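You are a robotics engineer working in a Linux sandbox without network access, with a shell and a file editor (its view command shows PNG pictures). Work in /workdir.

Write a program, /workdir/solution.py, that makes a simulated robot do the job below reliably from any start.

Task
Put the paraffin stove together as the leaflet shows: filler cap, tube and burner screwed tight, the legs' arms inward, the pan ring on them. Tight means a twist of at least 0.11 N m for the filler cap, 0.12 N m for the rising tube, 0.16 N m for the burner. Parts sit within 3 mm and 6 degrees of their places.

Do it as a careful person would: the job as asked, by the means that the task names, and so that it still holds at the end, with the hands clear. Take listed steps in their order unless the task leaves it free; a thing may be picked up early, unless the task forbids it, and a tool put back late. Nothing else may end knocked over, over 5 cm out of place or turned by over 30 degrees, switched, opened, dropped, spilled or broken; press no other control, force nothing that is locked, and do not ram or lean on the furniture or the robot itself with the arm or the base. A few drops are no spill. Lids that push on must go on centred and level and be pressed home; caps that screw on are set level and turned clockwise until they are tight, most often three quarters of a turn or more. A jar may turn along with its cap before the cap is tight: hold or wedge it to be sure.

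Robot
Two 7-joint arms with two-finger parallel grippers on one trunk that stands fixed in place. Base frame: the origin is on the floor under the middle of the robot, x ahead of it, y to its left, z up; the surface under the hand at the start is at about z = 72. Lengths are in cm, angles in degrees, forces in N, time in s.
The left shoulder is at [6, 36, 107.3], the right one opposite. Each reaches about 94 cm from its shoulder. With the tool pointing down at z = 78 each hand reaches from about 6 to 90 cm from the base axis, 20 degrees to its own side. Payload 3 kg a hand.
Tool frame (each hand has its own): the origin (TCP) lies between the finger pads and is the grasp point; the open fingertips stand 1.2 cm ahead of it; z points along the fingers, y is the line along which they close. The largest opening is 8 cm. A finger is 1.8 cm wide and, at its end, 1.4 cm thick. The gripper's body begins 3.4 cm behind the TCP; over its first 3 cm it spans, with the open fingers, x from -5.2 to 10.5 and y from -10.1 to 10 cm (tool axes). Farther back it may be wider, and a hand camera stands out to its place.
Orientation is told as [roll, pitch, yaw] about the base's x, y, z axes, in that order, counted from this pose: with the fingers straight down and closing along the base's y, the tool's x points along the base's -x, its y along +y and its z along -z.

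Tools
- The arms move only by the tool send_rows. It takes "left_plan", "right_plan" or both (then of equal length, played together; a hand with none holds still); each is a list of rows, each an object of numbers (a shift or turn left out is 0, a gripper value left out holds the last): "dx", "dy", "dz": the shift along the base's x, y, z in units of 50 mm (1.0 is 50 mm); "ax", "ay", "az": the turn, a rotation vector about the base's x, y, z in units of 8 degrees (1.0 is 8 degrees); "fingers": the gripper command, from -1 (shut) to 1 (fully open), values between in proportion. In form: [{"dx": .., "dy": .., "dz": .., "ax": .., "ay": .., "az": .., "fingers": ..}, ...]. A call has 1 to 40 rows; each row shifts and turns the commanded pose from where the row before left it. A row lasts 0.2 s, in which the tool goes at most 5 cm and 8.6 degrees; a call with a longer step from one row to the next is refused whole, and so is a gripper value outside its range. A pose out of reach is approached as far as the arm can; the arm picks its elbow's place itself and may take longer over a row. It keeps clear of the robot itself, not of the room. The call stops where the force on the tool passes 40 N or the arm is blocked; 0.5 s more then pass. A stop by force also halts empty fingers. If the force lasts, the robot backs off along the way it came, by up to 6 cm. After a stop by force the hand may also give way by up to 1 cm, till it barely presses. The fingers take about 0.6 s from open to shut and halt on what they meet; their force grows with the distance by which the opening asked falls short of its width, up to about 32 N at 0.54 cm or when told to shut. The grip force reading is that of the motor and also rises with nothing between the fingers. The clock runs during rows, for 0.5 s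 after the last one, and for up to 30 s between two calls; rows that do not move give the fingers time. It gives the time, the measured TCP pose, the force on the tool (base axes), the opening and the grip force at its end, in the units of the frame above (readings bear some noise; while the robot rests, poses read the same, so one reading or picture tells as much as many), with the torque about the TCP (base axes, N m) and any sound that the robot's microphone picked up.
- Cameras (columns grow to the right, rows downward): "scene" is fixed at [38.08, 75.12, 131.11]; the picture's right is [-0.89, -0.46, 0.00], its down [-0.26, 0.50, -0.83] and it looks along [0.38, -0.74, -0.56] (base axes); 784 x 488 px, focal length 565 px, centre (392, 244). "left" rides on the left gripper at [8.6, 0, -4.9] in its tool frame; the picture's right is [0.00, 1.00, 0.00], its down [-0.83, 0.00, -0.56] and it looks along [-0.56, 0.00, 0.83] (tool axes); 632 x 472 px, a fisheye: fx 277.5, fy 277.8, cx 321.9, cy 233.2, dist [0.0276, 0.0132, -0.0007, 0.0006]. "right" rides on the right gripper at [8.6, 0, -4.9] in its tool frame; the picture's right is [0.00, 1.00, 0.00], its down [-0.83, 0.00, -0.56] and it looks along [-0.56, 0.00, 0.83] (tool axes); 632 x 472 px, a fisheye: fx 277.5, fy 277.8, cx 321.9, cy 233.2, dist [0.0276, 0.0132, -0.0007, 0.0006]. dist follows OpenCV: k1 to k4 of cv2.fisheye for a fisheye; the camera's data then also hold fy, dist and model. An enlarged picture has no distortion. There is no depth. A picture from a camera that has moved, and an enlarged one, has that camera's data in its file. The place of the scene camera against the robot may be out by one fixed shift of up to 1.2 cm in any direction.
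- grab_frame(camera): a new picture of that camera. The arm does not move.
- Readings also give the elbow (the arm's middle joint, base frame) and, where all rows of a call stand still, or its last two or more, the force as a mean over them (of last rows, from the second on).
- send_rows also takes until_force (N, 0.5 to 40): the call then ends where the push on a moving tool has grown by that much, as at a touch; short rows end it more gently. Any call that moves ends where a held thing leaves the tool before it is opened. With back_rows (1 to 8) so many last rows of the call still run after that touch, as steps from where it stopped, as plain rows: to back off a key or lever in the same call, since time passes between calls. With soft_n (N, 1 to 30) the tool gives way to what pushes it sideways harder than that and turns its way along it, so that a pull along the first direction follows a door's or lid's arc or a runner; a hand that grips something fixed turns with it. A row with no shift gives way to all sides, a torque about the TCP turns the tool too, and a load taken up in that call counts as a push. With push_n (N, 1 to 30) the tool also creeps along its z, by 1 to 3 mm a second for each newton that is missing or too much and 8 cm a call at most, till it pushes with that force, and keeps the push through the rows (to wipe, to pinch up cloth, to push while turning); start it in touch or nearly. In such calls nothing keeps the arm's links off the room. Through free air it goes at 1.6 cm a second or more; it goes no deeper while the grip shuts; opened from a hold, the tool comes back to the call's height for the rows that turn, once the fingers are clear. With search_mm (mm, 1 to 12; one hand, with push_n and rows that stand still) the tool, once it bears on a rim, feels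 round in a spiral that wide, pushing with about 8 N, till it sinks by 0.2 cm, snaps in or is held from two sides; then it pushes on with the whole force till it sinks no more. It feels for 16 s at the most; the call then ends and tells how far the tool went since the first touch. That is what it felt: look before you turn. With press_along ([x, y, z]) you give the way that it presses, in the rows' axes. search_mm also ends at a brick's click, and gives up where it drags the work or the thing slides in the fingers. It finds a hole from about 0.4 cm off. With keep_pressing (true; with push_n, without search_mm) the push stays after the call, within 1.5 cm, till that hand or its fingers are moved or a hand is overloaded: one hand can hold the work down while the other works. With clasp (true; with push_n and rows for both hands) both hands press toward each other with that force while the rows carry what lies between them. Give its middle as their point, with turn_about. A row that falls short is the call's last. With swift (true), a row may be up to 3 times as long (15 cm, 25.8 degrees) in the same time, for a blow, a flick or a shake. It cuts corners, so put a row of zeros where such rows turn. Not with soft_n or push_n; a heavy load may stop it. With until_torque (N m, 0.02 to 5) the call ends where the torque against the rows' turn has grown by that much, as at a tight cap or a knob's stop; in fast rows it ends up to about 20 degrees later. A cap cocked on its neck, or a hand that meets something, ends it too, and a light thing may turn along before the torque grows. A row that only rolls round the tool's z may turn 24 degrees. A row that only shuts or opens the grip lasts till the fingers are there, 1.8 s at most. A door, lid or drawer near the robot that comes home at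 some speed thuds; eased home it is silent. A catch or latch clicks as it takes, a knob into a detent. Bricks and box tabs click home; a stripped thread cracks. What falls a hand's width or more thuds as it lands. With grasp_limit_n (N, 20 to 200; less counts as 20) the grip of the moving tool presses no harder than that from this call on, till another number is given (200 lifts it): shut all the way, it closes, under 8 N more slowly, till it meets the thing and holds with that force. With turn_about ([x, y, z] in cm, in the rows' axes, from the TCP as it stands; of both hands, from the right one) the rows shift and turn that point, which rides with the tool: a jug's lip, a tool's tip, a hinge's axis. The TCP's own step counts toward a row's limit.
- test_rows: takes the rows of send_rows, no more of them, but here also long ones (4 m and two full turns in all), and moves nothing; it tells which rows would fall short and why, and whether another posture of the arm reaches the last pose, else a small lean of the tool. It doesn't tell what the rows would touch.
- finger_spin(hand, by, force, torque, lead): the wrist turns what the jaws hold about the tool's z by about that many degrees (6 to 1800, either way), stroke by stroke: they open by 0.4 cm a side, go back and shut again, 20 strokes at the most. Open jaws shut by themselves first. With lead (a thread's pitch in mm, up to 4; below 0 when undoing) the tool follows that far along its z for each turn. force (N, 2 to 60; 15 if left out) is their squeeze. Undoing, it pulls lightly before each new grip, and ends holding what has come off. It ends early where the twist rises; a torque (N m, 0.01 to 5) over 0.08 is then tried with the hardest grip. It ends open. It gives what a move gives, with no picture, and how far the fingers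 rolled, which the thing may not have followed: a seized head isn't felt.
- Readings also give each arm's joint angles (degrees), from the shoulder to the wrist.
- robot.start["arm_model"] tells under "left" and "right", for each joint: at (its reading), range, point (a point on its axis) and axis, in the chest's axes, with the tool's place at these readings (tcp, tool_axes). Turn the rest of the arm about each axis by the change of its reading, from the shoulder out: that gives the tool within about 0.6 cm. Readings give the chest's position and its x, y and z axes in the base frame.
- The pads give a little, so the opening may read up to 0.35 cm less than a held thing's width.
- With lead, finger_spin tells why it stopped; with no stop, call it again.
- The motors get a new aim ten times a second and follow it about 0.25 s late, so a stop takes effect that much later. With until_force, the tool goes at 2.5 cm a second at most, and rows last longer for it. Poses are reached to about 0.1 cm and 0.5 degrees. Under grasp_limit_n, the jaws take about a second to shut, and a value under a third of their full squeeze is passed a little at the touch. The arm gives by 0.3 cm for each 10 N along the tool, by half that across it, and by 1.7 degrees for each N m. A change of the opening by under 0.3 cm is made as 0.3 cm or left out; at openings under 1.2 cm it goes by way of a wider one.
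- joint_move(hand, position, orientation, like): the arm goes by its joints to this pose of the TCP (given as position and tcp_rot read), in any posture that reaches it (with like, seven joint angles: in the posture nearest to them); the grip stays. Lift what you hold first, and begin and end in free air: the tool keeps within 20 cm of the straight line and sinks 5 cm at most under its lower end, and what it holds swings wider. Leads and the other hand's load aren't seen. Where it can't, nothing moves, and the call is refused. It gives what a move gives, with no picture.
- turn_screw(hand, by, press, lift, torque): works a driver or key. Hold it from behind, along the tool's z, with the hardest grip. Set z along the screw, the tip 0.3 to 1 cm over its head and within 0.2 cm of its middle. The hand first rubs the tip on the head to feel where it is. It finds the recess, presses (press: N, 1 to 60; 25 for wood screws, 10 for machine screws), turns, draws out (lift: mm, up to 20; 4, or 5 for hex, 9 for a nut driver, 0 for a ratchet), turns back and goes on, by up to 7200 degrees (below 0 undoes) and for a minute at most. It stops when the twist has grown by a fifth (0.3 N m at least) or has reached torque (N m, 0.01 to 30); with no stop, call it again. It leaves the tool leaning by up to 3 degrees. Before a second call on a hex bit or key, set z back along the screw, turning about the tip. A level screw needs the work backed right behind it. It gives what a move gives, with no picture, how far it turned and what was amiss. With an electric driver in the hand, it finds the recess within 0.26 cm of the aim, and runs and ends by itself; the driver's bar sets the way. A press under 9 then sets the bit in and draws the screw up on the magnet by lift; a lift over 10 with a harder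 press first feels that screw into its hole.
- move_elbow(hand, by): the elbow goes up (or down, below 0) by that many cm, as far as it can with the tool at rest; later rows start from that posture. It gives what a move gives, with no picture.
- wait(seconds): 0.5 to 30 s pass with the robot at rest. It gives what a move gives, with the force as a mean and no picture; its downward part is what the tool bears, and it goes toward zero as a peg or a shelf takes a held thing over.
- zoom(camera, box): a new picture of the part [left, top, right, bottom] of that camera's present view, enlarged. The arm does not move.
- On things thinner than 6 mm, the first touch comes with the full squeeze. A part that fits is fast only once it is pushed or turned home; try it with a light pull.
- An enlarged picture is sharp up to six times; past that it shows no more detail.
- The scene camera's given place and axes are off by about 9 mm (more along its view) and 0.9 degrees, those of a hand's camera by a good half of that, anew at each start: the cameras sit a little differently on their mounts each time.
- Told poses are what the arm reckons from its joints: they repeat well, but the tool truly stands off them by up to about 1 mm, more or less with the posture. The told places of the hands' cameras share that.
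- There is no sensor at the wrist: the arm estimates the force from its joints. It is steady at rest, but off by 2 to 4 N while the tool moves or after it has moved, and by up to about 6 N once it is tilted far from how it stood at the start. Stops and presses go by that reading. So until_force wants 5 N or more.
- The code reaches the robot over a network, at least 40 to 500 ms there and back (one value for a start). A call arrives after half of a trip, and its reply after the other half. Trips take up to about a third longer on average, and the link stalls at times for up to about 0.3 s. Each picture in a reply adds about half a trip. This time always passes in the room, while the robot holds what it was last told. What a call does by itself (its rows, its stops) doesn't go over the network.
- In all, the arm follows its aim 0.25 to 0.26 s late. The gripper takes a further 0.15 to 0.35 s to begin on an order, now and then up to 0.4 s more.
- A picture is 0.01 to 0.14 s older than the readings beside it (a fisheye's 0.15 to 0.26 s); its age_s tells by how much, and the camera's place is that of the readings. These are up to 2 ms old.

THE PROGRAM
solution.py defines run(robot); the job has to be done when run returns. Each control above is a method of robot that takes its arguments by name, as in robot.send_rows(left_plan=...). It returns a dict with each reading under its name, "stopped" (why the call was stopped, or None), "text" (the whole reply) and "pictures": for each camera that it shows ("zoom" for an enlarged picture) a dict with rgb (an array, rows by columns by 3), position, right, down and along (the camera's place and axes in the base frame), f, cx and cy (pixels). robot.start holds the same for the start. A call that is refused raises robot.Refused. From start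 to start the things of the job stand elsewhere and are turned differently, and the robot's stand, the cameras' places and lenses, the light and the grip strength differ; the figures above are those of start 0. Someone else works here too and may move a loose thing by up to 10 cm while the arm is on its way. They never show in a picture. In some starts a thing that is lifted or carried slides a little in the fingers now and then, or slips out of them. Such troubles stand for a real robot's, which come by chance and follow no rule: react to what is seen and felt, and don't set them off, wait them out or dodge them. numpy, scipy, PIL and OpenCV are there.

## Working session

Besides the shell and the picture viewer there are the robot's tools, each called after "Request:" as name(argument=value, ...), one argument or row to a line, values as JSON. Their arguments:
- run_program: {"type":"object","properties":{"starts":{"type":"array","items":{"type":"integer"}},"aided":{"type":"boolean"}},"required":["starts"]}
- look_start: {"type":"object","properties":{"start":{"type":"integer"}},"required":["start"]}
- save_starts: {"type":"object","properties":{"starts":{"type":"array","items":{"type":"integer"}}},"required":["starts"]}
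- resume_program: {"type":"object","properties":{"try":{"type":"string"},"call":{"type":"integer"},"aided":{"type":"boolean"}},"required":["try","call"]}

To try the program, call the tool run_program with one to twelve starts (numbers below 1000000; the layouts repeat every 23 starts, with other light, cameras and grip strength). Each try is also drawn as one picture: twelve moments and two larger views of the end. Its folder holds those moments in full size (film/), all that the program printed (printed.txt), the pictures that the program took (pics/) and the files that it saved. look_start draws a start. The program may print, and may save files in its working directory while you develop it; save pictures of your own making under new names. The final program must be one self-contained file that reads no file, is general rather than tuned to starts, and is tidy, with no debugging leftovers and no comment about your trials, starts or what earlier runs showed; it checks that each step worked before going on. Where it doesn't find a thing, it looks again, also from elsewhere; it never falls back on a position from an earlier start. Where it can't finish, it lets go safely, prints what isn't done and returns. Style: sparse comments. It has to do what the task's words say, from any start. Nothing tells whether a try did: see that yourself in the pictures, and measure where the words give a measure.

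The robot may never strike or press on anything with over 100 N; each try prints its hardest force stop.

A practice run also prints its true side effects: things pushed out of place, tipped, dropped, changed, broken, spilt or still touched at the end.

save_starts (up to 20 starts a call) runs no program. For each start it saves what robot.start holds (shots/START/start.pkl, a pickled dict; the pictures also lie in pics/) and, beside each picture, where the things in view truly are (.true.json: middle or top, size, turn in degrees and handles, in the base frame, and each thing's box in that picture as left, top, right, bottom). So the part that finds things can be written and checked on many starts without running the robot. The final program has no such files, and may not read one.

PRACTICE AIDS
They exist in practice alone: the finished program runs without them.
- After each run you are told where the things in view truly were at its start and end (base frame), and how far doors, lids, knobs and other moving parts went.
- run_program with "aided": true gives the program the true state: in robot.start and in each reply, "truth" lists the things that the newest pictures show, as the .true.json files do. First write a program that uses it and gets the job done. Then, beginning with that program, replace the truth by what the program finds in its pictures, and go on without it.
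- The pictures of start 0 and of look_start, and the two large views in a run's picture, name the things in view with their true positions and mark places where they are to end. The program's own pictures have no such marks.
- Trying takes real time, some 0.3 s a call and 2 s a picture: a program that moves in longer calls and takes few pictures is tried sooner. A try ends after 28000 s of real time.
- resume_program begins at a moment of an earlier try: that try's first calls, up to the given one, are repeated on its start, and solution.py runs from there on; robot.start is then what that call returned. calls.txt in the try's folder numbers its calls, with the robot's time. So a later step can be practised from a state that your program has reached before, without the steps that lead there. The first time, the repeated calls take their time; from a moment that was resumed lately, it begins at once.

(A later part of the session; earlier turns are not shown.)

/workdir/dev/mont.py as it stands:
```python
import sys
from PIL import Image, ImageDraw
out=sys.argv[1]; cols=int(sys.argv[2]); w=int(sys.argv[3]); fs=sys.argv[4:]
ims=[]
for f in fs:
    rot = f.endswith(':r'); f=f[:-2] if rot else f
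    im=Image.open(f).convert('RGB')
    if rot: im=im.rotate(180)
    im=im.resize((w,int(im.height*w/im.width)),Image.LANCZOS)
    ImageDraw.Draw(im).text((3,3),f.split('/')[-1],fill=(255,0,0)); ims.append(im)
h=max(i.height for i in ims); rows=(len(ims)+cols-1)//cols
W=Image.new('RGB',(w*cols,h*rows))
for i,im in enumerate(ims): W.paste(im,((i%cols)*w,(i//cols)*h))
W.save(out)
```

```bash
cd /workdir/runs/024_start8; python3 ../../dev/mont.py /tmp/m.png 4 480 pics/704_zoom.png pics/705_zoom.png s024_held_1.png pics/727_zoom.png pics/735_zoom.png ../024_start5/s021_held_1.png ../024_start5/s024_held_1.png ../024_start6/s024_held_1.png
```

```text
Traceback (most recent call last):
  File "/workdir/runs/024_start8/../../dev/mont.py", line 7, in <module>
    im=Image.open(f).convert('RGB')
       ~~~~~~~~~~^^^
FileNotFoundError: [Errno 2] No such file or directory: '../024_start6/s024_held_1.png'
```

View /tmp/m.png

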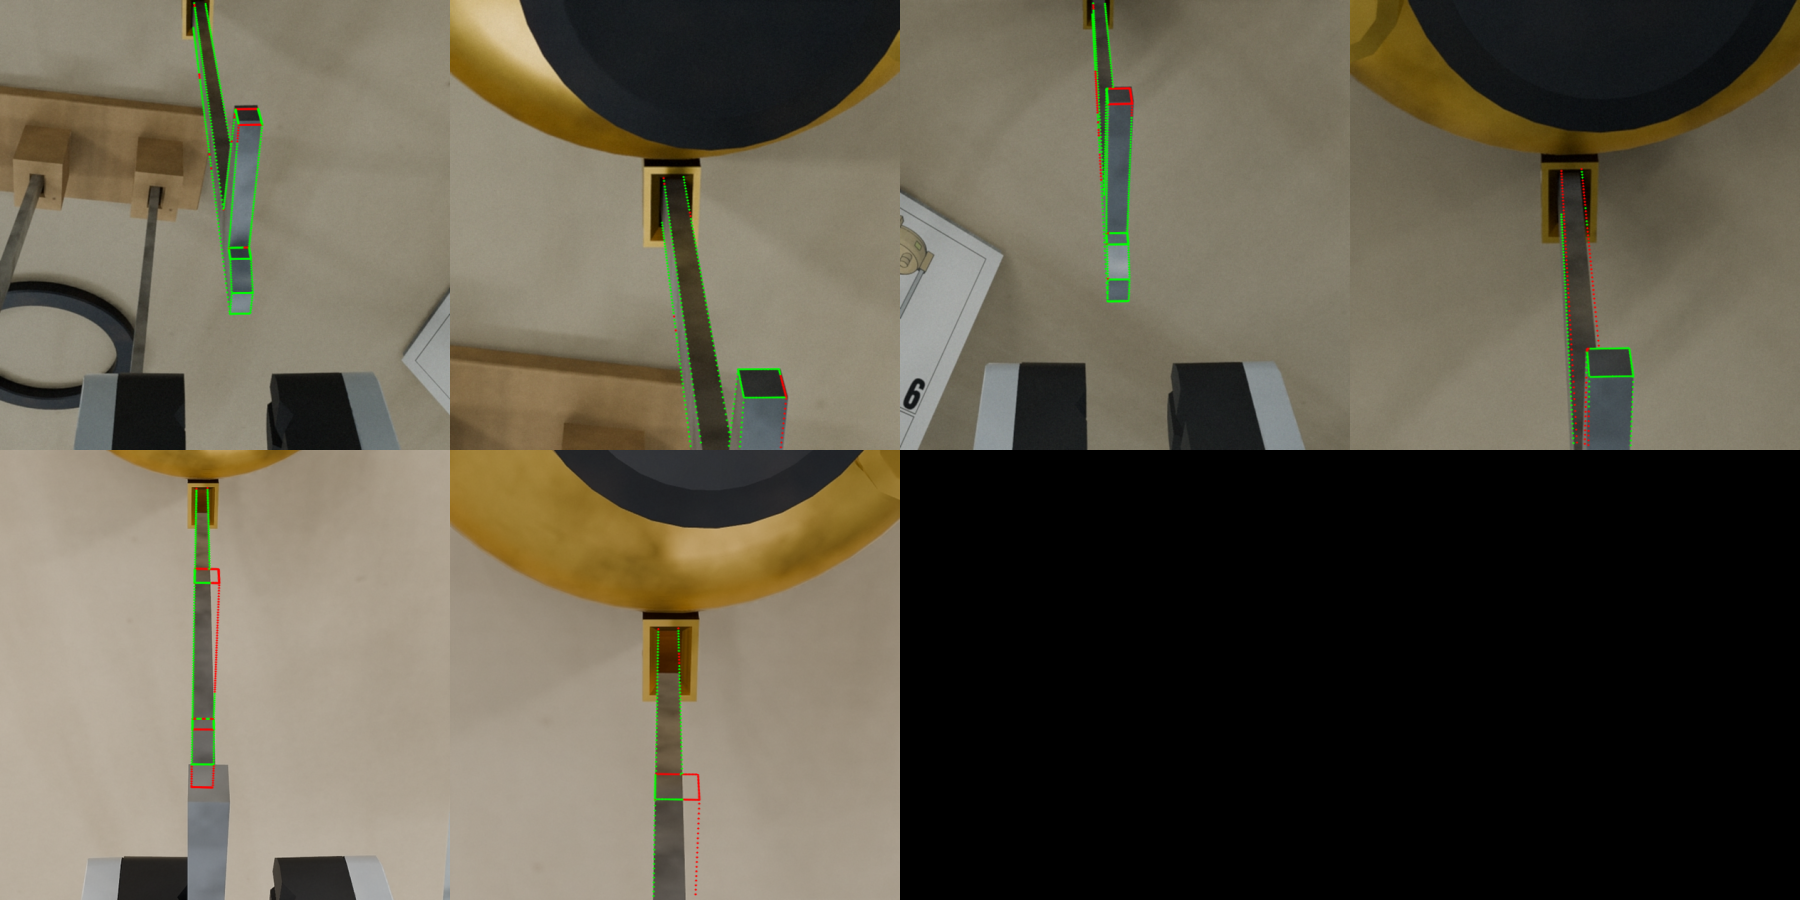

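```bash
cd /workdir/runs/024_start8; python3 ../../dev/mont.py /tmp/n.png 4 480 pics/704_zoom.png pics/713_zoom.png s024_held_1.png pics/727_zoom.png pics/735_zoom.png ../024_start5/s021_held_1.png ../024_start5/s024_held_1.png ../024_start5/trouble1.png
```

```text
(no output)
```

View /tmp/n.png

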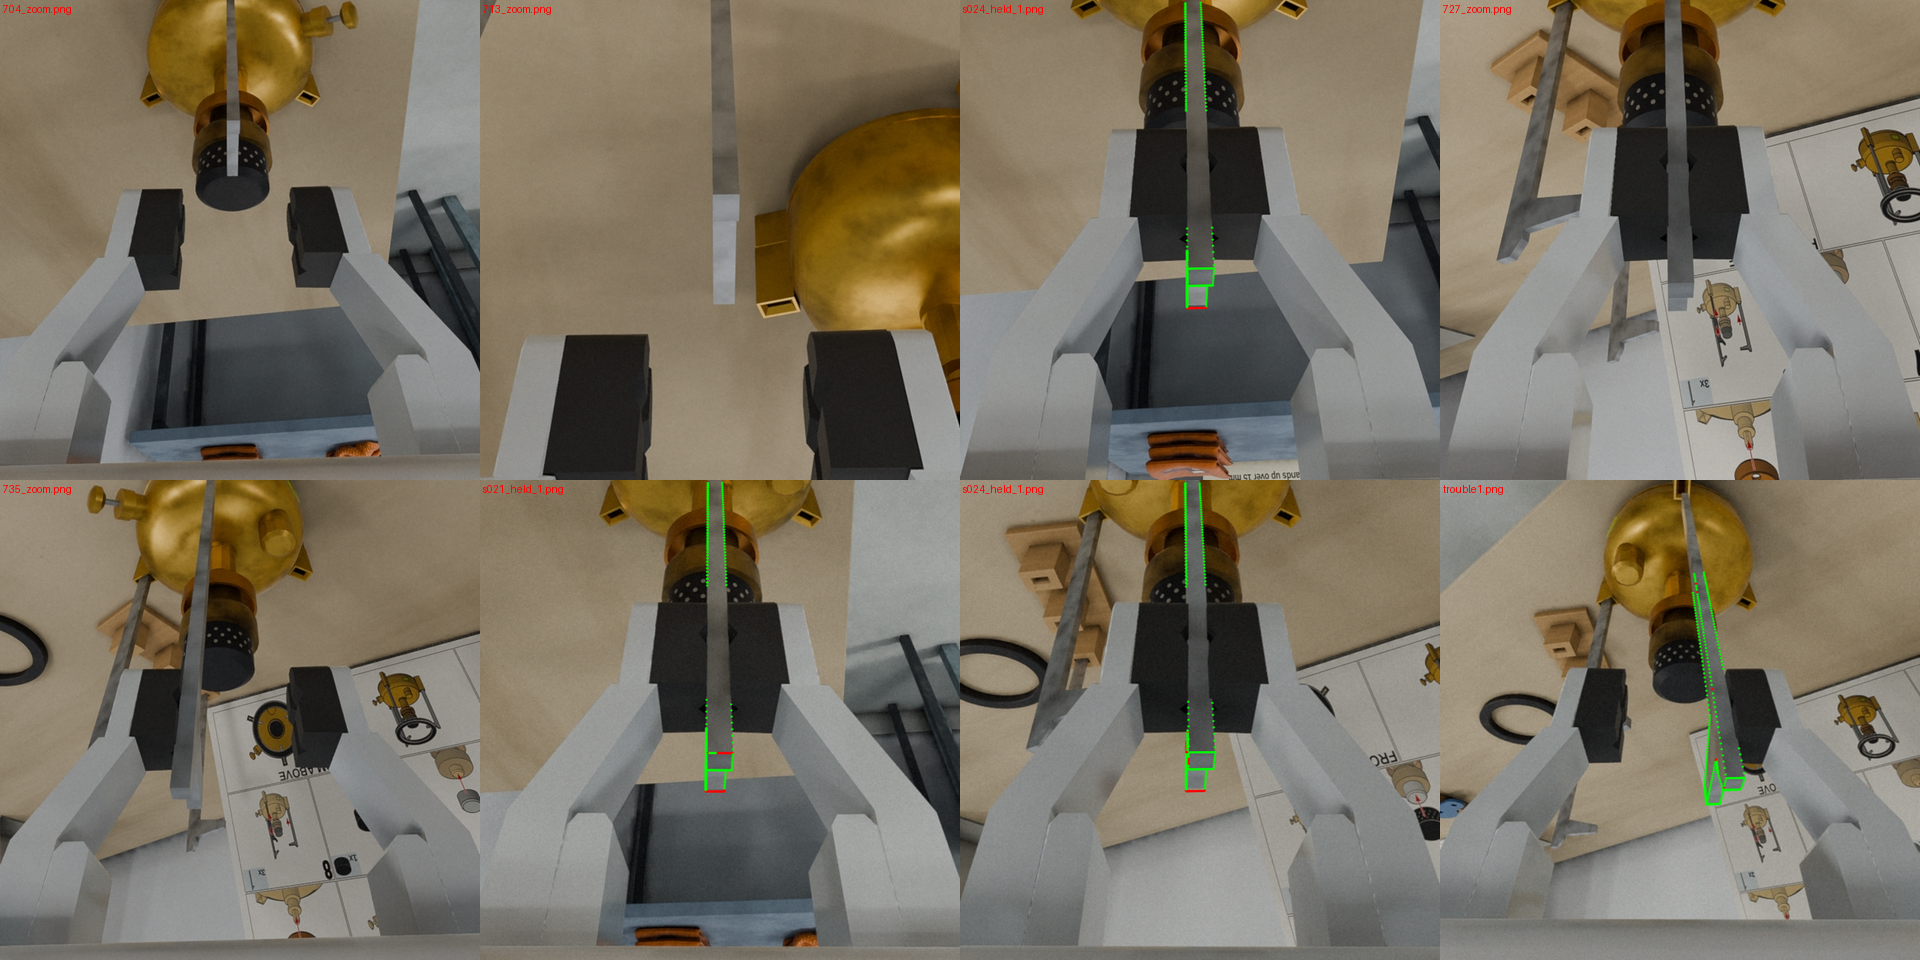

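```bash
cd /workdir/dev && wc -l p*.py && cat p0_head.py p3_arm.py
```

```text
   83 p0_head.py
  248 p1_vision.py
   67 p2_models.py
  161 p3_arm.py
  147 p4_find.py
  132 p5_plan.py
  278 p6_bench.py
  316 p7_hands.py
  228 p8_job.py
   25 p9_run.py
 1685 total
"""Assembles the paraffin stove in the order of its leaflet. Lengths in cm, angles in degrees."""
import collections
import copy
import functools
import itertools

import cv2
import numpy as np
from scipy import ndimage
from scipy.spatial import cKDTree
from scipy.spatial.transform import Rotation

EX, EY, EZ = np.eye(3)
DOWN = np.diag([-1.0, 1.0, -1.0])
TABLE = 72.0


def rot(vector):
    return Rotation.from_rotvec(np.asarray(vector, float), degrees=True).as_matrix()


def rotvec(R):
    return Rotation.from_matrix(R[..., :3, :3]).as_rotvec(degrees=True)


def pose(p=(0, 0, 0), R=np.eye(3)):
    T = np.eye(4)
    T[:3, :3], T[:3, 3] = R, p
    return T


def flat(x, y, z, yaw=0.0):
    return pose((x, y, z), rot(EZ * yaw))


def apply(T, P):
    return np.asarray(P, float) @ T[:3, :3].T + T[:3, 3]


def shifted(T, d):
    return pose(T[:3, 3] + d, T[:3, :3])


def nudged(T, twist):
    return pose(T[:3, 3] + twist[:3], rot(twist[3:]) @ T[:3, :3])


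inv, norm = np.linalg.inv, np.linalg.norm


def unit(v):
    return v / np.maximum(norm(v, axis=-1, keepdims=True), 1e-12)


def heading(v):
    return np.degrees(np.arctan2(v[1], v[0]))


def angle(a, b):
    return np.degrees(np.arccos(np.clip(unit(a) @ unit(b), -1, 1)))


def turned(T, pivot, vector):
    return pose(pivot, rot(vector)) @ shifted(T, -pivot)


def swung(T, pivot, point, seen):
    """T turned about a pivot, so that one of its points moves toward where it was seen."""
    return turned(T, pivot, unit(np.cross(point - pivot, seen - pivot)) * angle(point - pivot, seen - pivot))


def first(items):
    return items[0]


def second(items):
    return items[1]


def wrap(a, period=360.0):
    return (a + period / 2) % period - period / 2


# ---------------------------------------------------------------- one arm

SHOULDERS = {"left": np.array([6.0, 36.0, 107.3]), "right": np.array([6.0, -36.0, 107.3])}
ROLL_RANGE = {"left": (-195.0, 105.0), "right": (-105.0, 195.0)}
FULL_REACH = 71.9


def wrist(side, p, z):
    """Distance from the shoulder to the wrist, and the way from the tool's axis to the wrist."""
    to_shoulder = SHOULDERS[side] - (p - 20.7 * z)
    way = unit(to_shoulder - (to_shoulder @ z) * z)
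    return norm(to_shoulder - 8.8 * way), way


def roll_of(side, T):
    """The last joint's angle, roughly, counted anticlockwise from above."""
    z, way = T[:3, 2], wrist(side, T[:3, 3], T[:3, 2])[1]
    middle = np.mean(ROLL_RANGE[side])
    return middle + wrap(np.degrees(np.arctan2(-np.cross(way, T[:3, 0]) @ z, way @ T[:3, 0])) - middle)


def with_roll(side, p, z, roll):
    x = rot(-z * roll) @ wrist(side, p, z)[1]
    return pose(p, np.column_stack([x, np.cross(z, x), z]))


class Arm:
    def __init__(self, robot, side, readings):
        self.robot, self.side, self.readings = robot, side, readings
        self.aim = self.T
        picture = self.call("grab_frame", camera=side)["pictures"][side]
        self.mount = inv(self.T) @ pose(picture["position"], Rotation.from_matrix(
            np.column_stack([picture["right"], picture["down"], picture["along"]])).as_matrix())
        self.lens = View(picture, np.eye(4))

    def reading(self, name):
        return np.array(self.readings[f"{self.side}_{name}"], float)

    @property
    def T(self):
        return pose(self.reading("position"), Rotation.from_euler("xyz", self.reading("tcp_rot"), degrees=True).as_matrix() @ DOWN)

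    @property
    def opening(self):
        return float(self.reading("opening"))

    def call(self, name, **arguments):
        reply = getattr(self.robot, name)(**arguments)
        self.readings.update(reply)
        return reply

    def rows(self, poses, opening=None):
        rows, last = [], self.aim
        for T in poses:
            step = np.r_[(T[:3, 3] - last[:3, 3]) / 5, rotvec(T[:3, :3] @ last[:3, :3].T) / 8]
            rows.append(dict(zip(("dx", "dy", "dz", "ax", "ay", "az"), map(float, step))))
            last = T
        if opening is not None:
            rows[0]["fingers"] = float(np.clip(opening / 4 - 1, -1, 1))
        return rows

    def follow(self, poses, opening=None, **options):
        """Sends the tool through the poses; returns why it stopped early, if it did."""
        for i in range(0, len(poses), 40):
            part = poses[i:i + 40]
            stopped = self.call("send_rows", **{f"{self.side}_plan": self.rows(part, opening)}, **options)["stopped"]
            off = inv(part[-1]) @ self.T
            self.aim = self.T if stopped or norm(off[:3, 3]) > 0.16 or norm(rotvec(off)) > 0.9 else part[-1]
            if stopped:
                return stopped
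        return None

    def between(self, A, B, step=4.0, turn=7.5):
        """Poses from A to B on a straight line, the last joint keeping within its range."""
        rolls = roll_of(self.side, A), roll_of(self.side, B)

        def at(s):
            p = A[:3, 3] + s * (B[:3, 3] - A[:3, 3])
            return with_roll(self.side, p, unit(A[:3, 2] + s * (B[:3, 2] - A[:3, 2])), rolls[0] + s * (rolls[1] - rolls[0]))

        def straight(s):
            return nudged(A, s * np.r_[B[:3, 3] - A[:3, 3], rotvec(B[:3, :3] @ A[:3, :3].T)])

        if abs(rolls[1] - rolls[0]) < 60:
            at = straight
        count = max(1, int(np.ceil(norm(B[:3, 3] - A[:3, 3]) / step)))
        while True:
            poses = [at(s) for s in np.linspace(0, 1, count + 1)]
            widest = max(norm(rotvec(P[:3, :3] @ Q[:3, :3].T)) for P, Q in zip(poses, poses[1:]))
            if widest <= turn:
                return poses[1:]
            count = max(count + 1, int(count * widest / turn))

    def go(self, *targets, opening=None, step=4.0, turn=7.5, **options):
        poses = []
        for T in targets:
            poses += self.between(poses[-1] if poses else self.aim, T, step, turn)
        return self.follow(poses, opening, **options)

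    def settle(self, target):
        """Takes out the last fraction of a millimetre that the joints' friction leaves."""
        for _ in range(3):
            miss = np.r_[target[:3, 3] - self.T[:3, 3], rotvec(target[:3, :3] @ self.T[:3, :3].T)]
            if norm(miss[:3] * (1, 1, 0.5)) < 0.03 and norm(miss[3:]) < 0.3:
                break
            self.follow([nudged(self.aim, 0.8 * miss)])

    def can_reach(self, *targets):
        poses = [self.aim]
        for T in targets:
            poses += self.between(poses[-1], T, 25, 60)
        return "fall short" not in self.robot.test_rows(**{f"{self.side}_plan": self.rows(poses[1:41])})["text"]

    def grip(self, opening, **options):
        self.follow([self.aim], opening, **options)

    def frame(self):
        return View(self.call("grab_frame", camera=self.side)["pictures"][self.side], self.T @ self.mount)

    def look(self, point, radius):
        """An enlarged picture of a ball around a point in the base frame."""
        camera = self.T @ self.mount
        q = apply(inv(camera), point)
        u, v = self.lens.project(q) + 0.5
        half = float(np.clip(self.lens.f[0] * np.arcsin(min(radius / norm(q), 0.8)), 53, 200))
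        u, v = float(np.clip(u, half, 632 - half)), float(np.clip(v, half, 472 - half))
        reply = self.call("zoom", camera=self.side, box=[u - half, v - half, u + half, v + half])
        return View(reply["pictures"]["zoom"], camera)

    def blockers(self):
        return apply(self.T, finger_faces(self.opening))

    def calibrate(self):
        """Finds the camera's true seat on the hand from its view of the open finger pads."""
        T, half = self.T, self.opening / 2
        self.mount = pose(-pad_shift(View(self.frame().picture, self.mount), half)) @ self.mount
        views = [self.look(apply(T, (0, side * (half + 0.5), 0.2)), 1.9) for side in (1, -1)]
        pads, doubt = pad_edges(self.opening), (1, 1, 1, 1.5, 1.5, 1.5)
        found, score = fit(pads, fit(pads, T, views, doubt, search=0.3)[0], views, doubt)
        if score > 0.7:
            self.mount = inv(found) @ T @ self.mount
        return score


def pad_shift(view, half):
    """Where the dark pads seem to be in the tool's frame, to a millimetre or so."""
    along, across = (-0.4, 0, 0.4, 0.8), (-0.6, 0, 0.6)
    dark = [(0.865, y, z) for y in (0.45, 0.83) for z in along] + [(x, y, -0.584) for x in across for y in (0.2, 0.68)]
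    light = ([(0.865, 1.1, z) for z in along] + [(x, 0.96, -0.6) for x in across]
             + [(0.85, y, 1.28) for y in (0.3, 0.7)] + [(-1.1, y, -0.584) for y in (0.2, 0.6)])
    P = np.array([(x, side * (half + y), z) for x, y, z in dark + light for side in (1, -1)])
    sign = np.repeat([-1 / len(dark)] * len(dark) + [1 / len(light)] * len(light), 2)
    level = 0.45 * np.median(view.smooth[100:400, 100:530])
    best = np.zeros(3)
    for ticks in (np.arange(-2.1, 2.11, 0.14), np.arange(-0.2, 0.21, 0.04)):
        shifts = best + np.array(list(itertools.product(ticks, repeat=3)))
        grey = view.sample(view.project(shifts[:, None] + P)).mean(-1)
        best = shifts[(np.tanh(2.5 * (grey / level - 1)) @ sign).argmax()]
    return best
```

```bash
cd /workdir/dev && cat p5_plan.py p7_hands.py
```

```text
# ---------------------------------------------------------------- choosing grips and ways

SCREWED = ("filler cap", "rising tube", "burner")
BITES = {"filler cap": (0.7, 2.13), "rising tube": (1.8, 2.13), "spirit cup": (0.7, 4.4), "burner": (3.0, 4.2),
         "inner cap": (0.7, 2.5), "outer cap": (1.0, 3.6)}
TILTS = (0, 10, -10, 18, -18, 26, -26, 35, -35, 42, -42, 48, -48, 52, -52, 90, -90, 138, -138, 180)
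STEEP = TILTS[:3]
PAD_CORNERS = np.array([(x, 0, 1.25) for x in (-0.88, 0.88)])
BACK_OFF = 5.0
SPIN_RADIUS = 12.6

Plan = collections.namedtuple("Plan", "cost side grip width start goal")


def holds(name):
    """Where the fingers may take a thing: a frame whose y is the closing line, the width there and a cost."""
    if name in SMALL:
        return [(pose((0, 0, BITES[name][0])), BITES[name][1], 0.0)]
    if name == "pan ring":
        return [(flat(0, 5.6, 0.4, turn), 1.41, 0.0) for turn in (0, 180)]
    if name == "tank":
        return [(S @ flat(out, 0, 2.8, turn), 1.1, out) for S in SOCKETS for out in (0.28, 0.8) for turn in (0, 180)]
    return ([(flat(0, 0, 14.6, turn), 0.4, 0.0) for turn in (0, 180)]
            + [(flat(0, 0, z, turn), 1.0, 2.0) for turn in (90, 270) for z in (12.0, 9.0)])


def let_go(name):
    """How far the fingers open to release a thing. The thin legs sink into the pads and have to be peeled off."""
    return 2.4 if name in LEGS else 0.9


def spins(name, T):
    """The poses that the thing can't be told from, as far as their y is level."""
    if name not in SMALL and name != "pan ring":
        return [T]
    if abs(T[2, 2]) < 0.99:
        return [T @ flat(0, 0, 0, heading(T[2, :2]) + a) for a in (0, 180)]
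    return [T @ flat(0, 0, 0, a) for a in range(0, 360, 30 if PROFILES[name][0] == 12 else 15)]


def hand_boxes(opening, swept=0.0):
    boxes = [((-3.2, -10.3, -11), (3.2, 10.3, -3.4)), ((0, -2.4, -9.2), (11.3, 2.4, -3.9)),
             ((-5.4, -3, -9), (0, 3, -4.3)), ((-5, -5, -25), (5, 5, -9))]
    for x, near, far, back, tip in ((1.1, 1.0, 2.7, -3.4, -1.8), (1.0, 0.7, 2.1, -1.8, -0.6), (0.88, 0, 1.45, -0.6, 1.25)):
        boxes += [((-x, opening / 2 + near, back), (x, opening / 2 + far, tip)),
                  ((-x, -opening / 2 - far, back), (x, -opening / 2 - near, tip))]
    return np.array(boxes) - [(0, 0, swept), (0, 0, 0)]


def box_gaps(T, boxes, cloud):
    local = np.float32(apply(inv(T), cloud))
    local = local[((local > boxes[:, 0].min(0) - 3) & (local < boxes[:, 1].max(0) + 3)).all(1), None]
    outside = np.maximum(np.maximum(np.float32(boxes[:, 0]) - local, local - np.float32(boxes[:, 1])), 0)
    return np.sqrt((outside * outside).sum(-1).min(0, initial=9.0))


class Room:
    """The table and a cloud of points on all that a hand must keep clear of."""

    def __init__(self, cloud):
        self.cloud, self.tree = cloud, cKDTree(cloud)

    def gaps(self, side, T, boxes):
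        """Clearance of the forearm and of each of the hand's boxes, from the things and from the table."""
        joint = T[:3, 3] - 20.7 * T[:3, 2]
        length, way = wrist(side, T[:3, 3], T[:3, 2])
        across = np.cross(way, T[:3, 2])
        joint = joint + 8.8 * way
        rise = 0.5 * np.sqrt(max(0.0, 1 - (length / FULL_REACH) ** 2))
        forearm = unit(unit(SHOULDERS[side] - joint) + EZ * rise)
        balls = np.array([joint + a * forearm + b * across for a in (0, 8, 16, 24) for b in (-4, 4)])
        things = np.r_[self.tree.query(balls)[0].min() - 6, box_gaps(T, boxes, self.cloud)]
        lowest = apply(T, boxes.mean(1))[:, 2] - (boxes[:, 1] - boxes[:, 0]) / 2 @ abs(T[2, :3])
        return things, np.r_[balls[:, 2].min() - 6, lowest] - TABLE

    def cost(self, side, T, boxes):
        """How awkward a pose is for the arm; infinite where it can't be taken."""
        spare = FULL_REACH - wrist(side, T[:3, 3], T[:3, 2])[0]
        low, high = ROLL_RANGE[side]
        play = min(roll_of(side, T) - low, high - roll_of(side, T))
        if spare < 1.2 or play < 0:
            return np.inf
        things, table = self.gaps(side, T, boxes)
        if min(things[:5].min(), table[:5].min()) < 0.5 or min(things.min(), table.min()) < 0.08:
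            return np.inf
        near = np.r_[np.minimum(things, table)[:5] / 2.5, things[5:] / 0.8]
        return ((np.clip(1 - near, 0, 1) ** 2).sum() * 2 + 2 * max(0, 1 - spare / 6) ** 2 + max(0, 1 - play / 50) ** 2
                + abs(roll_of(side, T)) / 400 + (angle(T[:3, 2], -EZ) / 45) ** 2)


def raised(name, grip, T):
    """The grip, moved up just enough for the fingertips to clear what the thing rests on in the pose T."""
    floor = max(TABLE, apply(T, MESHES[name].V)[:, 2].min())
    height = apply(T @ grip, PAD_CORNERS)[:, 2].min() - floor
    return shifted(grip, T[2, :3] * max(0.0, (0.17 if name in SMALL else 0.12) - height))


def plans(name, T, goals, room, tilts=TILTS, riders=()):
    """The ways to take a thing at T and put it at one of the goals, best first."""
    found, own = [], np.concatenate([MESHES[name].cloud, *riders])
    starts, ends = spins(name, T), [S for goal in goals for S in spins(name, goal)]
    for (hold, width, extra), tilt in itertools.product(holds(name), tilts):
        grip = hold @ pose(R=rot(EY * tilt) @ DOWN)
        from_above = [[S for S in poses if (S @ grip)[2, 2] < -0.55] for poses in (starts, ends)]
        if not all(from_above):
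            continue
        for poses in from_above:
            grip = raised(name, grip, poses[0])
        if box_gaps(grip, hand_boxes(width + 0.6, BACK_OFF), own).min() < 0.12:
            continue
        taking, leaving = hand_boxes(width + 1.4, BACK_OFF), hand_boxes(width + let_go(name), BACK_OFF)
        for side in SHOULDERS:
            picks = [(room.cost(side, S @ grip, taking), S) for S in from_above[0]]
            picks = [p for p in picks if p[0] < np.inf]
            places = [(room.cost(side, S @ grip, leaving), S) for S in from_above[1]] if picks else []
            pairs = [(a + b + extra + 0.5 * bool(tilt % 90) + abs(roll_of(side, A @ grip) - roll_of(side, B @ grip)) / 300, A, B)
                     for a, A in sorted(picks, key=first)[:4] for b, B in sorted(places, key=first)[:4] if b < np.inf]
            found += [Plan(cost, side, grip, width, A, B) for cost, A, B in sorted(pairs, key=first)[:2]]
    return sorted(found, key=first)


def strain(side, P):
    """By how much an arm with its fingers straight down would reach past its easy range at the points P."""
    return np.maximum(norm(P[..., :2] - SHOULDERS[side][:2], axis=-1) - 73, 0)


def view_pose(point, distance, elevation, azimuth):
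    """The tool's pose from which its camera looks straight at a point."""
    R = rot(EZ * azimuth) @ rot(EY * (elevation - 55.8)) @ DOWN
    return pose(np.array(point) - R @ (distance * np.array([-0.562, 0, 0.827]) + (8.6, 0, -4.9)), R)


# ---------------------------------------------------------------- taking and placing

ENTRY = {"filler cap": 0.45, "rising tube": 0.5, "spirit cup": 1.3, "burner": 0.5, "inner cap": 0.8, "outer cap": 1.3,
         "pan ring": 0.8, **dict.fromkeys(LEGS, 3.0)}
RECEIVER = {"spirit cup": "rising tube", "burner": "rising tube", "inner cap": "burner", "outer cap": "burner"}
NUDGES = ((0, 0), (0, 0), (0.16, 0), (-0.16, 0), (0, 0.14), (0, -0.14))


class Held:
    """A thing in a hand. H is its pose in the tool's frame; base is what it goes on, or None for the table."""

    def __init__(self, arm, name, T, goal=None, base=None):
        self.arm, self.name, self.H, self.width = arm, name, inv(arm.T) @ T, arm.opening
        self.goal, self.base, self.tries, self.lifted = goal, base, 0, False

    @property
    def T(self):
        return self.arm.T @ self.H


def slips(name, H, up):
    """Poses into which a thing may have slid or sagged from the pose H in the fingers."""
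    if name == "pan ring":
        pivot = min(apply(H, MESHES[name].cloud), key=norm)
        return [turned(H, pivot, unit(np.cross(up, H[:3, 3])) * sag + EY * turn)
                for sag in range(-3, 19, 3) for turn in (0, 6, -6, 12, -12)]
    return [turned(shifted(H, -up * drop), np.zeros(3), EY * turn) for drop in (0, 0.5) for turn in (0, 7, -7, 15, -15, 25, -25)]


def fit_held_leg(H, views, blockers):
    """Fits a leg in the fingers. Its foot is taken to be the first clear edge on the way down its middle."""
    mesh, view = MESHES[LEGS[0]], views[0]
    H = fit(mesh.near(LEG_TOP, 13), H, views, (0.03, 0.08, 0.03, 1.5, 0.1, 1), blockers)[0]
    H = max((fit(mesh.near(LEG_TOP, 3), shifted(H, H[:3, :3] @ d), views[1:], (0.3, 0.02, 0.3, 0, 1, 0), blockers, search)
             for d, search in (((0, 0, 0), 0), ((0, 0, 0), 0.4), ((0, 0, 0.35), 0), ((0, 0, -0.35), 0))), key=second)[0]
    x, y, _ = apply(inv(H), view.eye)
    face = np.array([0.5 * np.sign(x), 0, 0] if abs(x) > abs(y) else [0, 0.2 * np.sign(y), 0])
    line = apply(H, face + np.outer(np.arange(4, -4, -0.02), EZ))
    colour = view.sample(view.project(line[:, None] + np.outer((-0.07, 0, 0.07), EY))).mean(1)
    colour = np.log(colour + 8)
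    colour = ndimage.gaussian_filter1d(colour - 0.7 * colour.mean(1, keepdims=True), 1, axis=0)
    slope = norm(colour[4:] - colour[:-4], axis=1)
    ends = np.flatnonzero((slope > 0.11) & (slope == ndimage.maximum_filter1d(slope, 9)))
    if len(ends):
        foot, ray = apply(H, face), unit(line[ends[0] + 2] - view.eye)
        seen = view.eye + np.outer(np.arange(5, 35, 0.01), ray)
        H = swung(H, np.zeros(3), foot, seen[abs(norm(seen, axis=1) - norm(foot)).argmin()])
    return fit(mesh, H, views, (0.03, 0.05, 0.03, 1, 0.1, 1), blockers)


class Hands(Bench):
    def choose(self, name, goals, tilts=TILTS):
        for plan in plans(name, self.loose[name], goals, self.room(name), tilts)[:14]:
            arm, pick, place = self.arms[plan.side], plan.start @ plan.grip, plan.goal @ plan.grip
            level = max(pick[2, 3], place[2, 3]) + 5
            if self.reaches(arm, shifted(pick, -BACK_OFF * pick[:3, 2]), pick,
                            *(shifted(T, EZ * (level - T[2, 3])) for T in (pick, place)), place):
                return plan
        return None

    def take(self, name, plan, base=None):
        """Grips the thing as planned; False if anything turns out to have been moved."""
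        arm, pick = self.arms[plan.side], plan.start @ plan.grip
        if self.scan(apply(plan.start, middle(name))[:2], arm=arm) or self.missing():
            return False
        self.travel(arm, shifted(pick, -BACK_OFF * pick[:3, 2]), min(plan.width + 1.6, 8), TABLE + 22)
        T, score = self.locate(arm, name, plan.start, pick[:3, 3])
        if score < SURE[name] or norm(apply(T, plan.grip[:3, 3]) - pick[:3, 3]) > 1.0:
            self.forget(name)
            return False
        self.loose[name] = T = min(spins(name, T), key=lambda S: norm(rotvec(inv(S) @ plan.start)))
        pick = T @ raised(name, plan.grip, T)
        stopped = arm.go(shifted(pick, -2.5 * pick[:3, 2]), step=1.5, until_force=12) or arm.go(pick, step=0.4, until_force=10)
        if stopped and norm(arm.T[:3, 3] - pick[:3, 3]) > 0.25:
            self.withdraw(arm)
            self.forget(name)
            raise Trouble(f"the fingers met something beside the {name}")
        if not stopped:
            arm.settle(pick)
        arm.grip(0, grasp_limit_n=200)
        if not -min(0.4, plan.width / 2) < arm.opening - plan.width < 0.25:
            self.release(arm)
            self.forget(name)
            raise Trouble(f"the fingers missed the {name}")
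        self.held = Held(arm, name, T, plan.goal, base)
        self.held.H[1, 3] -= apply(self.held.H, plan.grip[:3, 3])[1]
        if name != "tank":
            del self.loose[name]
        return True

    def locate(self, arm, name, T, spot):
        """The exact pose of a loose thing, seen from just above the spot where it is to be gripped."""
        if name == "tank":
            view = arm.look((spot + T[:3, 3]) / 2 + EZ, 7)
            return fit(MESHES[name], T, [view], (0.3, 0.3, 0.06, 0, 0, 2), self.blockers(arm, name), 0.5)
        if name in LEGS and T[2, 2] < 0.95:
            return fit(MESHES[name], T, [arm.look(spot, 7)], (0.3, 0.3, 0.04, 0, 0, 2), self.blockers(arm, name), 0.5)
        tilt = 0 if abs(T[2, 2]) > 0.999 else 3
        return self.inspect(arm, name, T, (0.4, 0.4, 0.06, tilt, tilt, 6 if tilt or name in SCREWED[:2] else 0))

    def withdraw(self, arm):
        arm.go(shifted(arm.aim, -BACK_OFF * arm.aim[:3, 2]), step=1.5)

    def release(self, arm, name=None):
        arm.grip(min(arm.opening + let_go(name), 8))
        if self.held and self.held.arm is arm:
            self.held = None
        self.withdraw(arm)

    def free_fingers(self):
        """Opens a hand that was left gripping something that it isn't carrying."""
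        for arm in self.arms.values():
            if arm.opening > 0.2 and arm.reading("grasp_force") > 10 and not (self.held and self.held.arm is arm):
                self.release(arm)

    def check_hold(self):
        held = self.held
        if held and held.arm.opening < held.width - min(0.7, held.width / 2):
            self.held = None
            self.lose(held.name, held.T)
            raise Trouble(f"the {held.name} slipped out of the fingers")

    def measure(self):
        """Sees how the held thing sits in the fingers."""
        self.check_hold()
        held, arm, name = self.held, self.held.arm, self.held.name
        mesh, to_tool = MESHES[name], inv(arm.T)
        blockers = [apply(to_tool, faces) for faces in self.blockers(arm, name)]

        def views(*balls):
            return [View(arm.look(apply(held.T, point), radius).picture, arm.mount) for point, radius in balls]

        def refit(H, spread, search):
            return fit_held_leg(H, seen, blockers) if name in LEGS else fit(mesh, H, seen, spread, blockers, search)

        seen = views(((0, 0, 1.5), 3.5), (LEG_TOP, 3.8)) if name in LEGS else views((middle(name), extent(name) + 0.8))
        H, score = refit(held.H, (0.15, 0.08, 0.12, 1, 2, 1), 0.3)
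        if score < (0.88 if name in LEGS else 0.78):
            H, score = max([(H, score + 0.02)] + [refit(S, (0.3, 0.1, 0.3, 3, 4, 3), 0.5 * (name != "pan ring"))
                                                  for S in slips(name, held.H, to_tool[:3, 2])], key=second)
        if score < SURE[name]:
            raise Trouble(f"the {name} can't be made out in the fingers")
        held.H = H

    def sight(self, arm, goal, base, part=None):
        """Looks at the spot that is to take a part; returns the goal as it is seen now."""
        for name, radius in ((part or base, 3.2), (base, 9)):
            T, spot = self.poses()[name], goal[:3, 3] + EZ * (2.3 if goal[2, 3] < TABLE + 4 else -0.5)
            if radius > 5:
                spot = apply(T, middle(name))
            found, score = fit(MESHES[name].near(apply(inv(T), spot), radius + 0.5), T, [arm.look(spot, radius + 0.5)],
                               (0.3, 0.3, 0.06, 0, 0, 0.3 if radius < 5 else 1.5), self.blockers(arm, name), 0.45)
            if score > (0.55 if radius < 5 else 0.45):
                change = found @ inv(T)
                self.loose[base] = change @ self.loose[base]
                return change @ goal
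        self.forget(base)
        raise Trouble(f"the {base} isn't where it was")

    def lift(self):
        held, arm = self.held, self.held.arm
        way = held.T[:3, 2] * 3.6 if held.name in LEGS and held.T[2, 2] > 0.95 else EZ * (4 if held.name == "pan ring" else 1.5)
        stopped = arm.go(shifted(arm.aim, way), step=0.7)
        if stopped:
            raise Trouble(stopped)
        held.lifted = True
        if held.name == "pan ring":
            self.measure()

    def carry(self, goal, height):
        self.travel(self.held.arm, shifted(goal, EZ * height) @ inv(self.held.H))

    def lower(self, goal):
        """Lowers the held thing straight onto the goal; returns by how much it stays above it."""
        held, arm, gap = self.held, self.held.arm, np.inf
        for limit in (6, 8, 10):
            stopped = arm.go(shifted(arm.aim, -EZ * (held.T[2, 3] - goal[2, 3] + 0.15)), step=0.12, until_force=limit)
            self.check_hold()
            before, gap = gap, held.T[2, 3] - goal[2, 3]
            if not stopped or gap < 0.1 or gap > before - 0.05:
                break
        return gap

    def suitable(self, goals):
        """The pose, of those that are as good as the goals, that suits the present grip best."""
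        held, room = self.held, self.room()
        arm, boxes, rated = held.arm, hand_boxes(held.width + let_go(held.name), BACK_OFF), []
        for goal in goals:
            upright = held.name not in LEGS and abs(goal[2, 2]) > 0.99
            for S in spins(held.name, aligned(held.name, goal, held.T)) if upright else [aligned(held.name, goal, T) for T in spins(held.name, goal)]:
                tool = shifted(S, EZ * 0.15) @ inv(held.H)
                change = norm(rotvec(inv(held.goal) @ S)) / 30 + norm((held.goal - S)[:3, 3]) / 5
                rated.append((room.cost(arm.side, tool, boxes) + change, S, tool))
        for cost, S, tool in sorted(rated, key=first)[:6]:
            if cost < np.inf and arm.can_reach(shifted(tool, EZ * 5), tool):
                return S
        return None

    def set_down(self, goal):
        name, arm = self.held.name, self.held.arm
        self.carry(goal, 1.2)
        self.measure()
        goal = aligned(name, goal, self.held.T)
        arm.go(shifted(goal, EZ * 0.5) @ inv(self.held.H), step=0.5, turn=4)
        self.lower(goal)
        T = pose((*self.held.T[:2, 3], goal[2, 3]), goal[:3, :3])
        self.release(arm)
        self.loose[name], score = self.locate(arm, name, T, T[:3, 3])
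        if score < SURE[name]:
            self.forget(name)

    def insert(self, goal):
        held, arm, name, base = self.held, self.held.arm, self.held.name, self.held.base
        self.carry(goal, ENTRY[name] + 1.5)
        goal = self.sight(arm, goal, base, RECEIVER.get(name))
        planned = goal @ inv(held.H)
        self.measure()
        goal = aligned(name, goal, held.T)
        if norm(rotvec(inv(planned) @ goal @ inv(held.H))) > 8:
            raise Trouble(f"the {name} has turned in the fingers")
        across = unit(arm.T[:3, 1] * (1, 1, 0))
        nudge = np.array(NUDGES[(held.tries - 1) % len(NUDGES)]) @ [np.cross(across, EZ), across]
        above = shifted(goal, nudge + EZ * (ENTRY[name] + 0.4)) @ inv(held.H)
        arm.go(shifted(above, EZ * 0.6), above, step=0.4, turn=3)
        arm.settle(above)
        gap = self.lower(goal)
        if gap > (0.7 if name in LEGS else 0.25):
            arm.go(shifted(above, EZ), step=0.6)
            raise Trouble(f"the {name} didn't go home")
        self.release(arm, name)
        if name in LEGS and self.clings(held):
            arm.grip(0)
            self.held = held
            raise Trouble(f"the {name} clung to a finger")
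        if not self.find_on(arm, name, goal, base, SURE[name] - 0.05):
            self.lose(name, goal)
            raise Trouble(f"the {name} isn't where it was put")

    def clings(self, held):
        """Whether a thing that was let go still hangs on one of the pads."""
        arm = held.arm
        mesh, view = MESHES[held.name].near(inv(held.H)[:3, 3], 6), arm.look(arm.T[:3, 3], 4.5)
        across = arm.T[:3, 1] * (arm.opening - held.width) / 2
        return any(fit(mesh, shifted(held.T, side * across), [view], (0.2, 0.2, 0.2, 3, 3, 3), [arm.blockers()], 0.3)[1] > 0.68
                   for side in (1, -1))

    def deliver(self):
        """Tries once to put the held thing where it is to go; after many tries, puts it aside."""
        held = self.held
        held.tries += 1
        if not held.lifted:
            self.lift()
        if self.lost_at and not self.missing():
            self.scan(self.lost_at.pop())
        self.survey([held.base or "tank"])
        if held.base == "tank":
            goals = self.resting_seats(held.name)
        elif held.base == "holder":
            goals = [S @ flat(0, 0, 0, turn) for S in self.free_slots() for turn in (0, 180)]
        elif held.tries == 1:
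            goals = [held.goal]
        else:
            turns = [R for posture in postures(held.name, True) for R in posture[::2]]
            goals = [resting(held.name, R, *spot) for spot in self.spots(held.name) for R in turns]
        goal = self.suitable(goals) if held.tries <= len(NUDGES) + 1 else None
        if goal is not None:
            held.goal = goal
            return self.insert(goal) if held.base else self.set_down(goal)
        if held.base is None and held.tries > 1:
            raise Trouble(f"there is no place for the {held.name}")
        held.base, held.tries = "holder" if held.name in LEGS and held.base == "tank" else None, 1

    def spots(self, name, shun=None):
        """Free places on the table for a thing, the handiest first."""
        P, radius = GRID[::4, ::4], extent(name)
        others = np.concatenate([apply(T, MESHES[other].cloud) for other, T in self.poses().items() if other != name]
                                + ([] if shun is None else [shun]))
        gap, tall = (cKDTree(cloud[:, :2]).query(P[..., :2])[0] for cloud in (others, others[others[:, 2] > TABLE + 4.5]))
        here = (self.held.T if self.held else self.loose[name])[:3, 3]
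        reach = np.minimum(*(strain(side, P) + strain(side, self.loose["tank"][:3, 3]) for side in SHOULDERS))
        cost = norm(P - here, axis=-1) / 10 + reach + np.maximum(5.5 + radius - gap, 0) + np.maximum(11.5 - tall, 0) / 4
        cost[(gap < radius + 2.5) | (self.margin()[::4, ::4] < radius + 3)] = np.inf
        for _ in range(6):
            best = np.unravel_index(cost.argmin(), cost.shape)
            if cost[best] < np.inf:
                yield P[best][:2]
            cost[norm(P - P[best], axis=-1) < 5] = np.inf

    def stopovers(self, name, shun):
        """Resting poses on the table from which a thing can be put in its place, the best first."""
        room, seats, rated = self.room(name), self.resting_seats(name)[:1], []
        lying = abs(self.loose[name][2, 2]) < 0.7
        for rank, spot in enumerate(self.spots(name, shun)):
            for R in [rot(EZ * turn) @ LYING for turn in range(0, 360, 30)] if lying else [np.eye(3)]:
                T = resting(name, R, *spot)
                onward = plans(name, T, seats, room, (-48, 48, -52, 52) if lying else STEEP)
                if onward or shun is not None:
                    rated.append((rank / 2 + (onward[0].cost if onward else 30), T))
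        return [[T] for _, T in sorted(rated, key=first)[:12]]

    def shift(self, name, shun=None):
        """Starts to put a thing where, and how, it is easier to take. False if there is no way to."""
        if name in LEGS:
            distance = norm(self.loose[name][:2, 3]) - 2 if self.in_holder(name) else np.inf
            choices = [[S @ flat(0, 0, 0, turn) for turn in (0, 180)]
                       for S in sorted(self.free_slots(), key=lambda S: S[0, 3]) if norm(S[:2, 3]) < distance]
        else:
            choices = self.stopovers(name, shun)
        for goals in choices:
            plan = self.choose(name, goals)
            if plan:
                self.take(name, plan, "holder" if name in LEGS else None)
                return True
        return False
```

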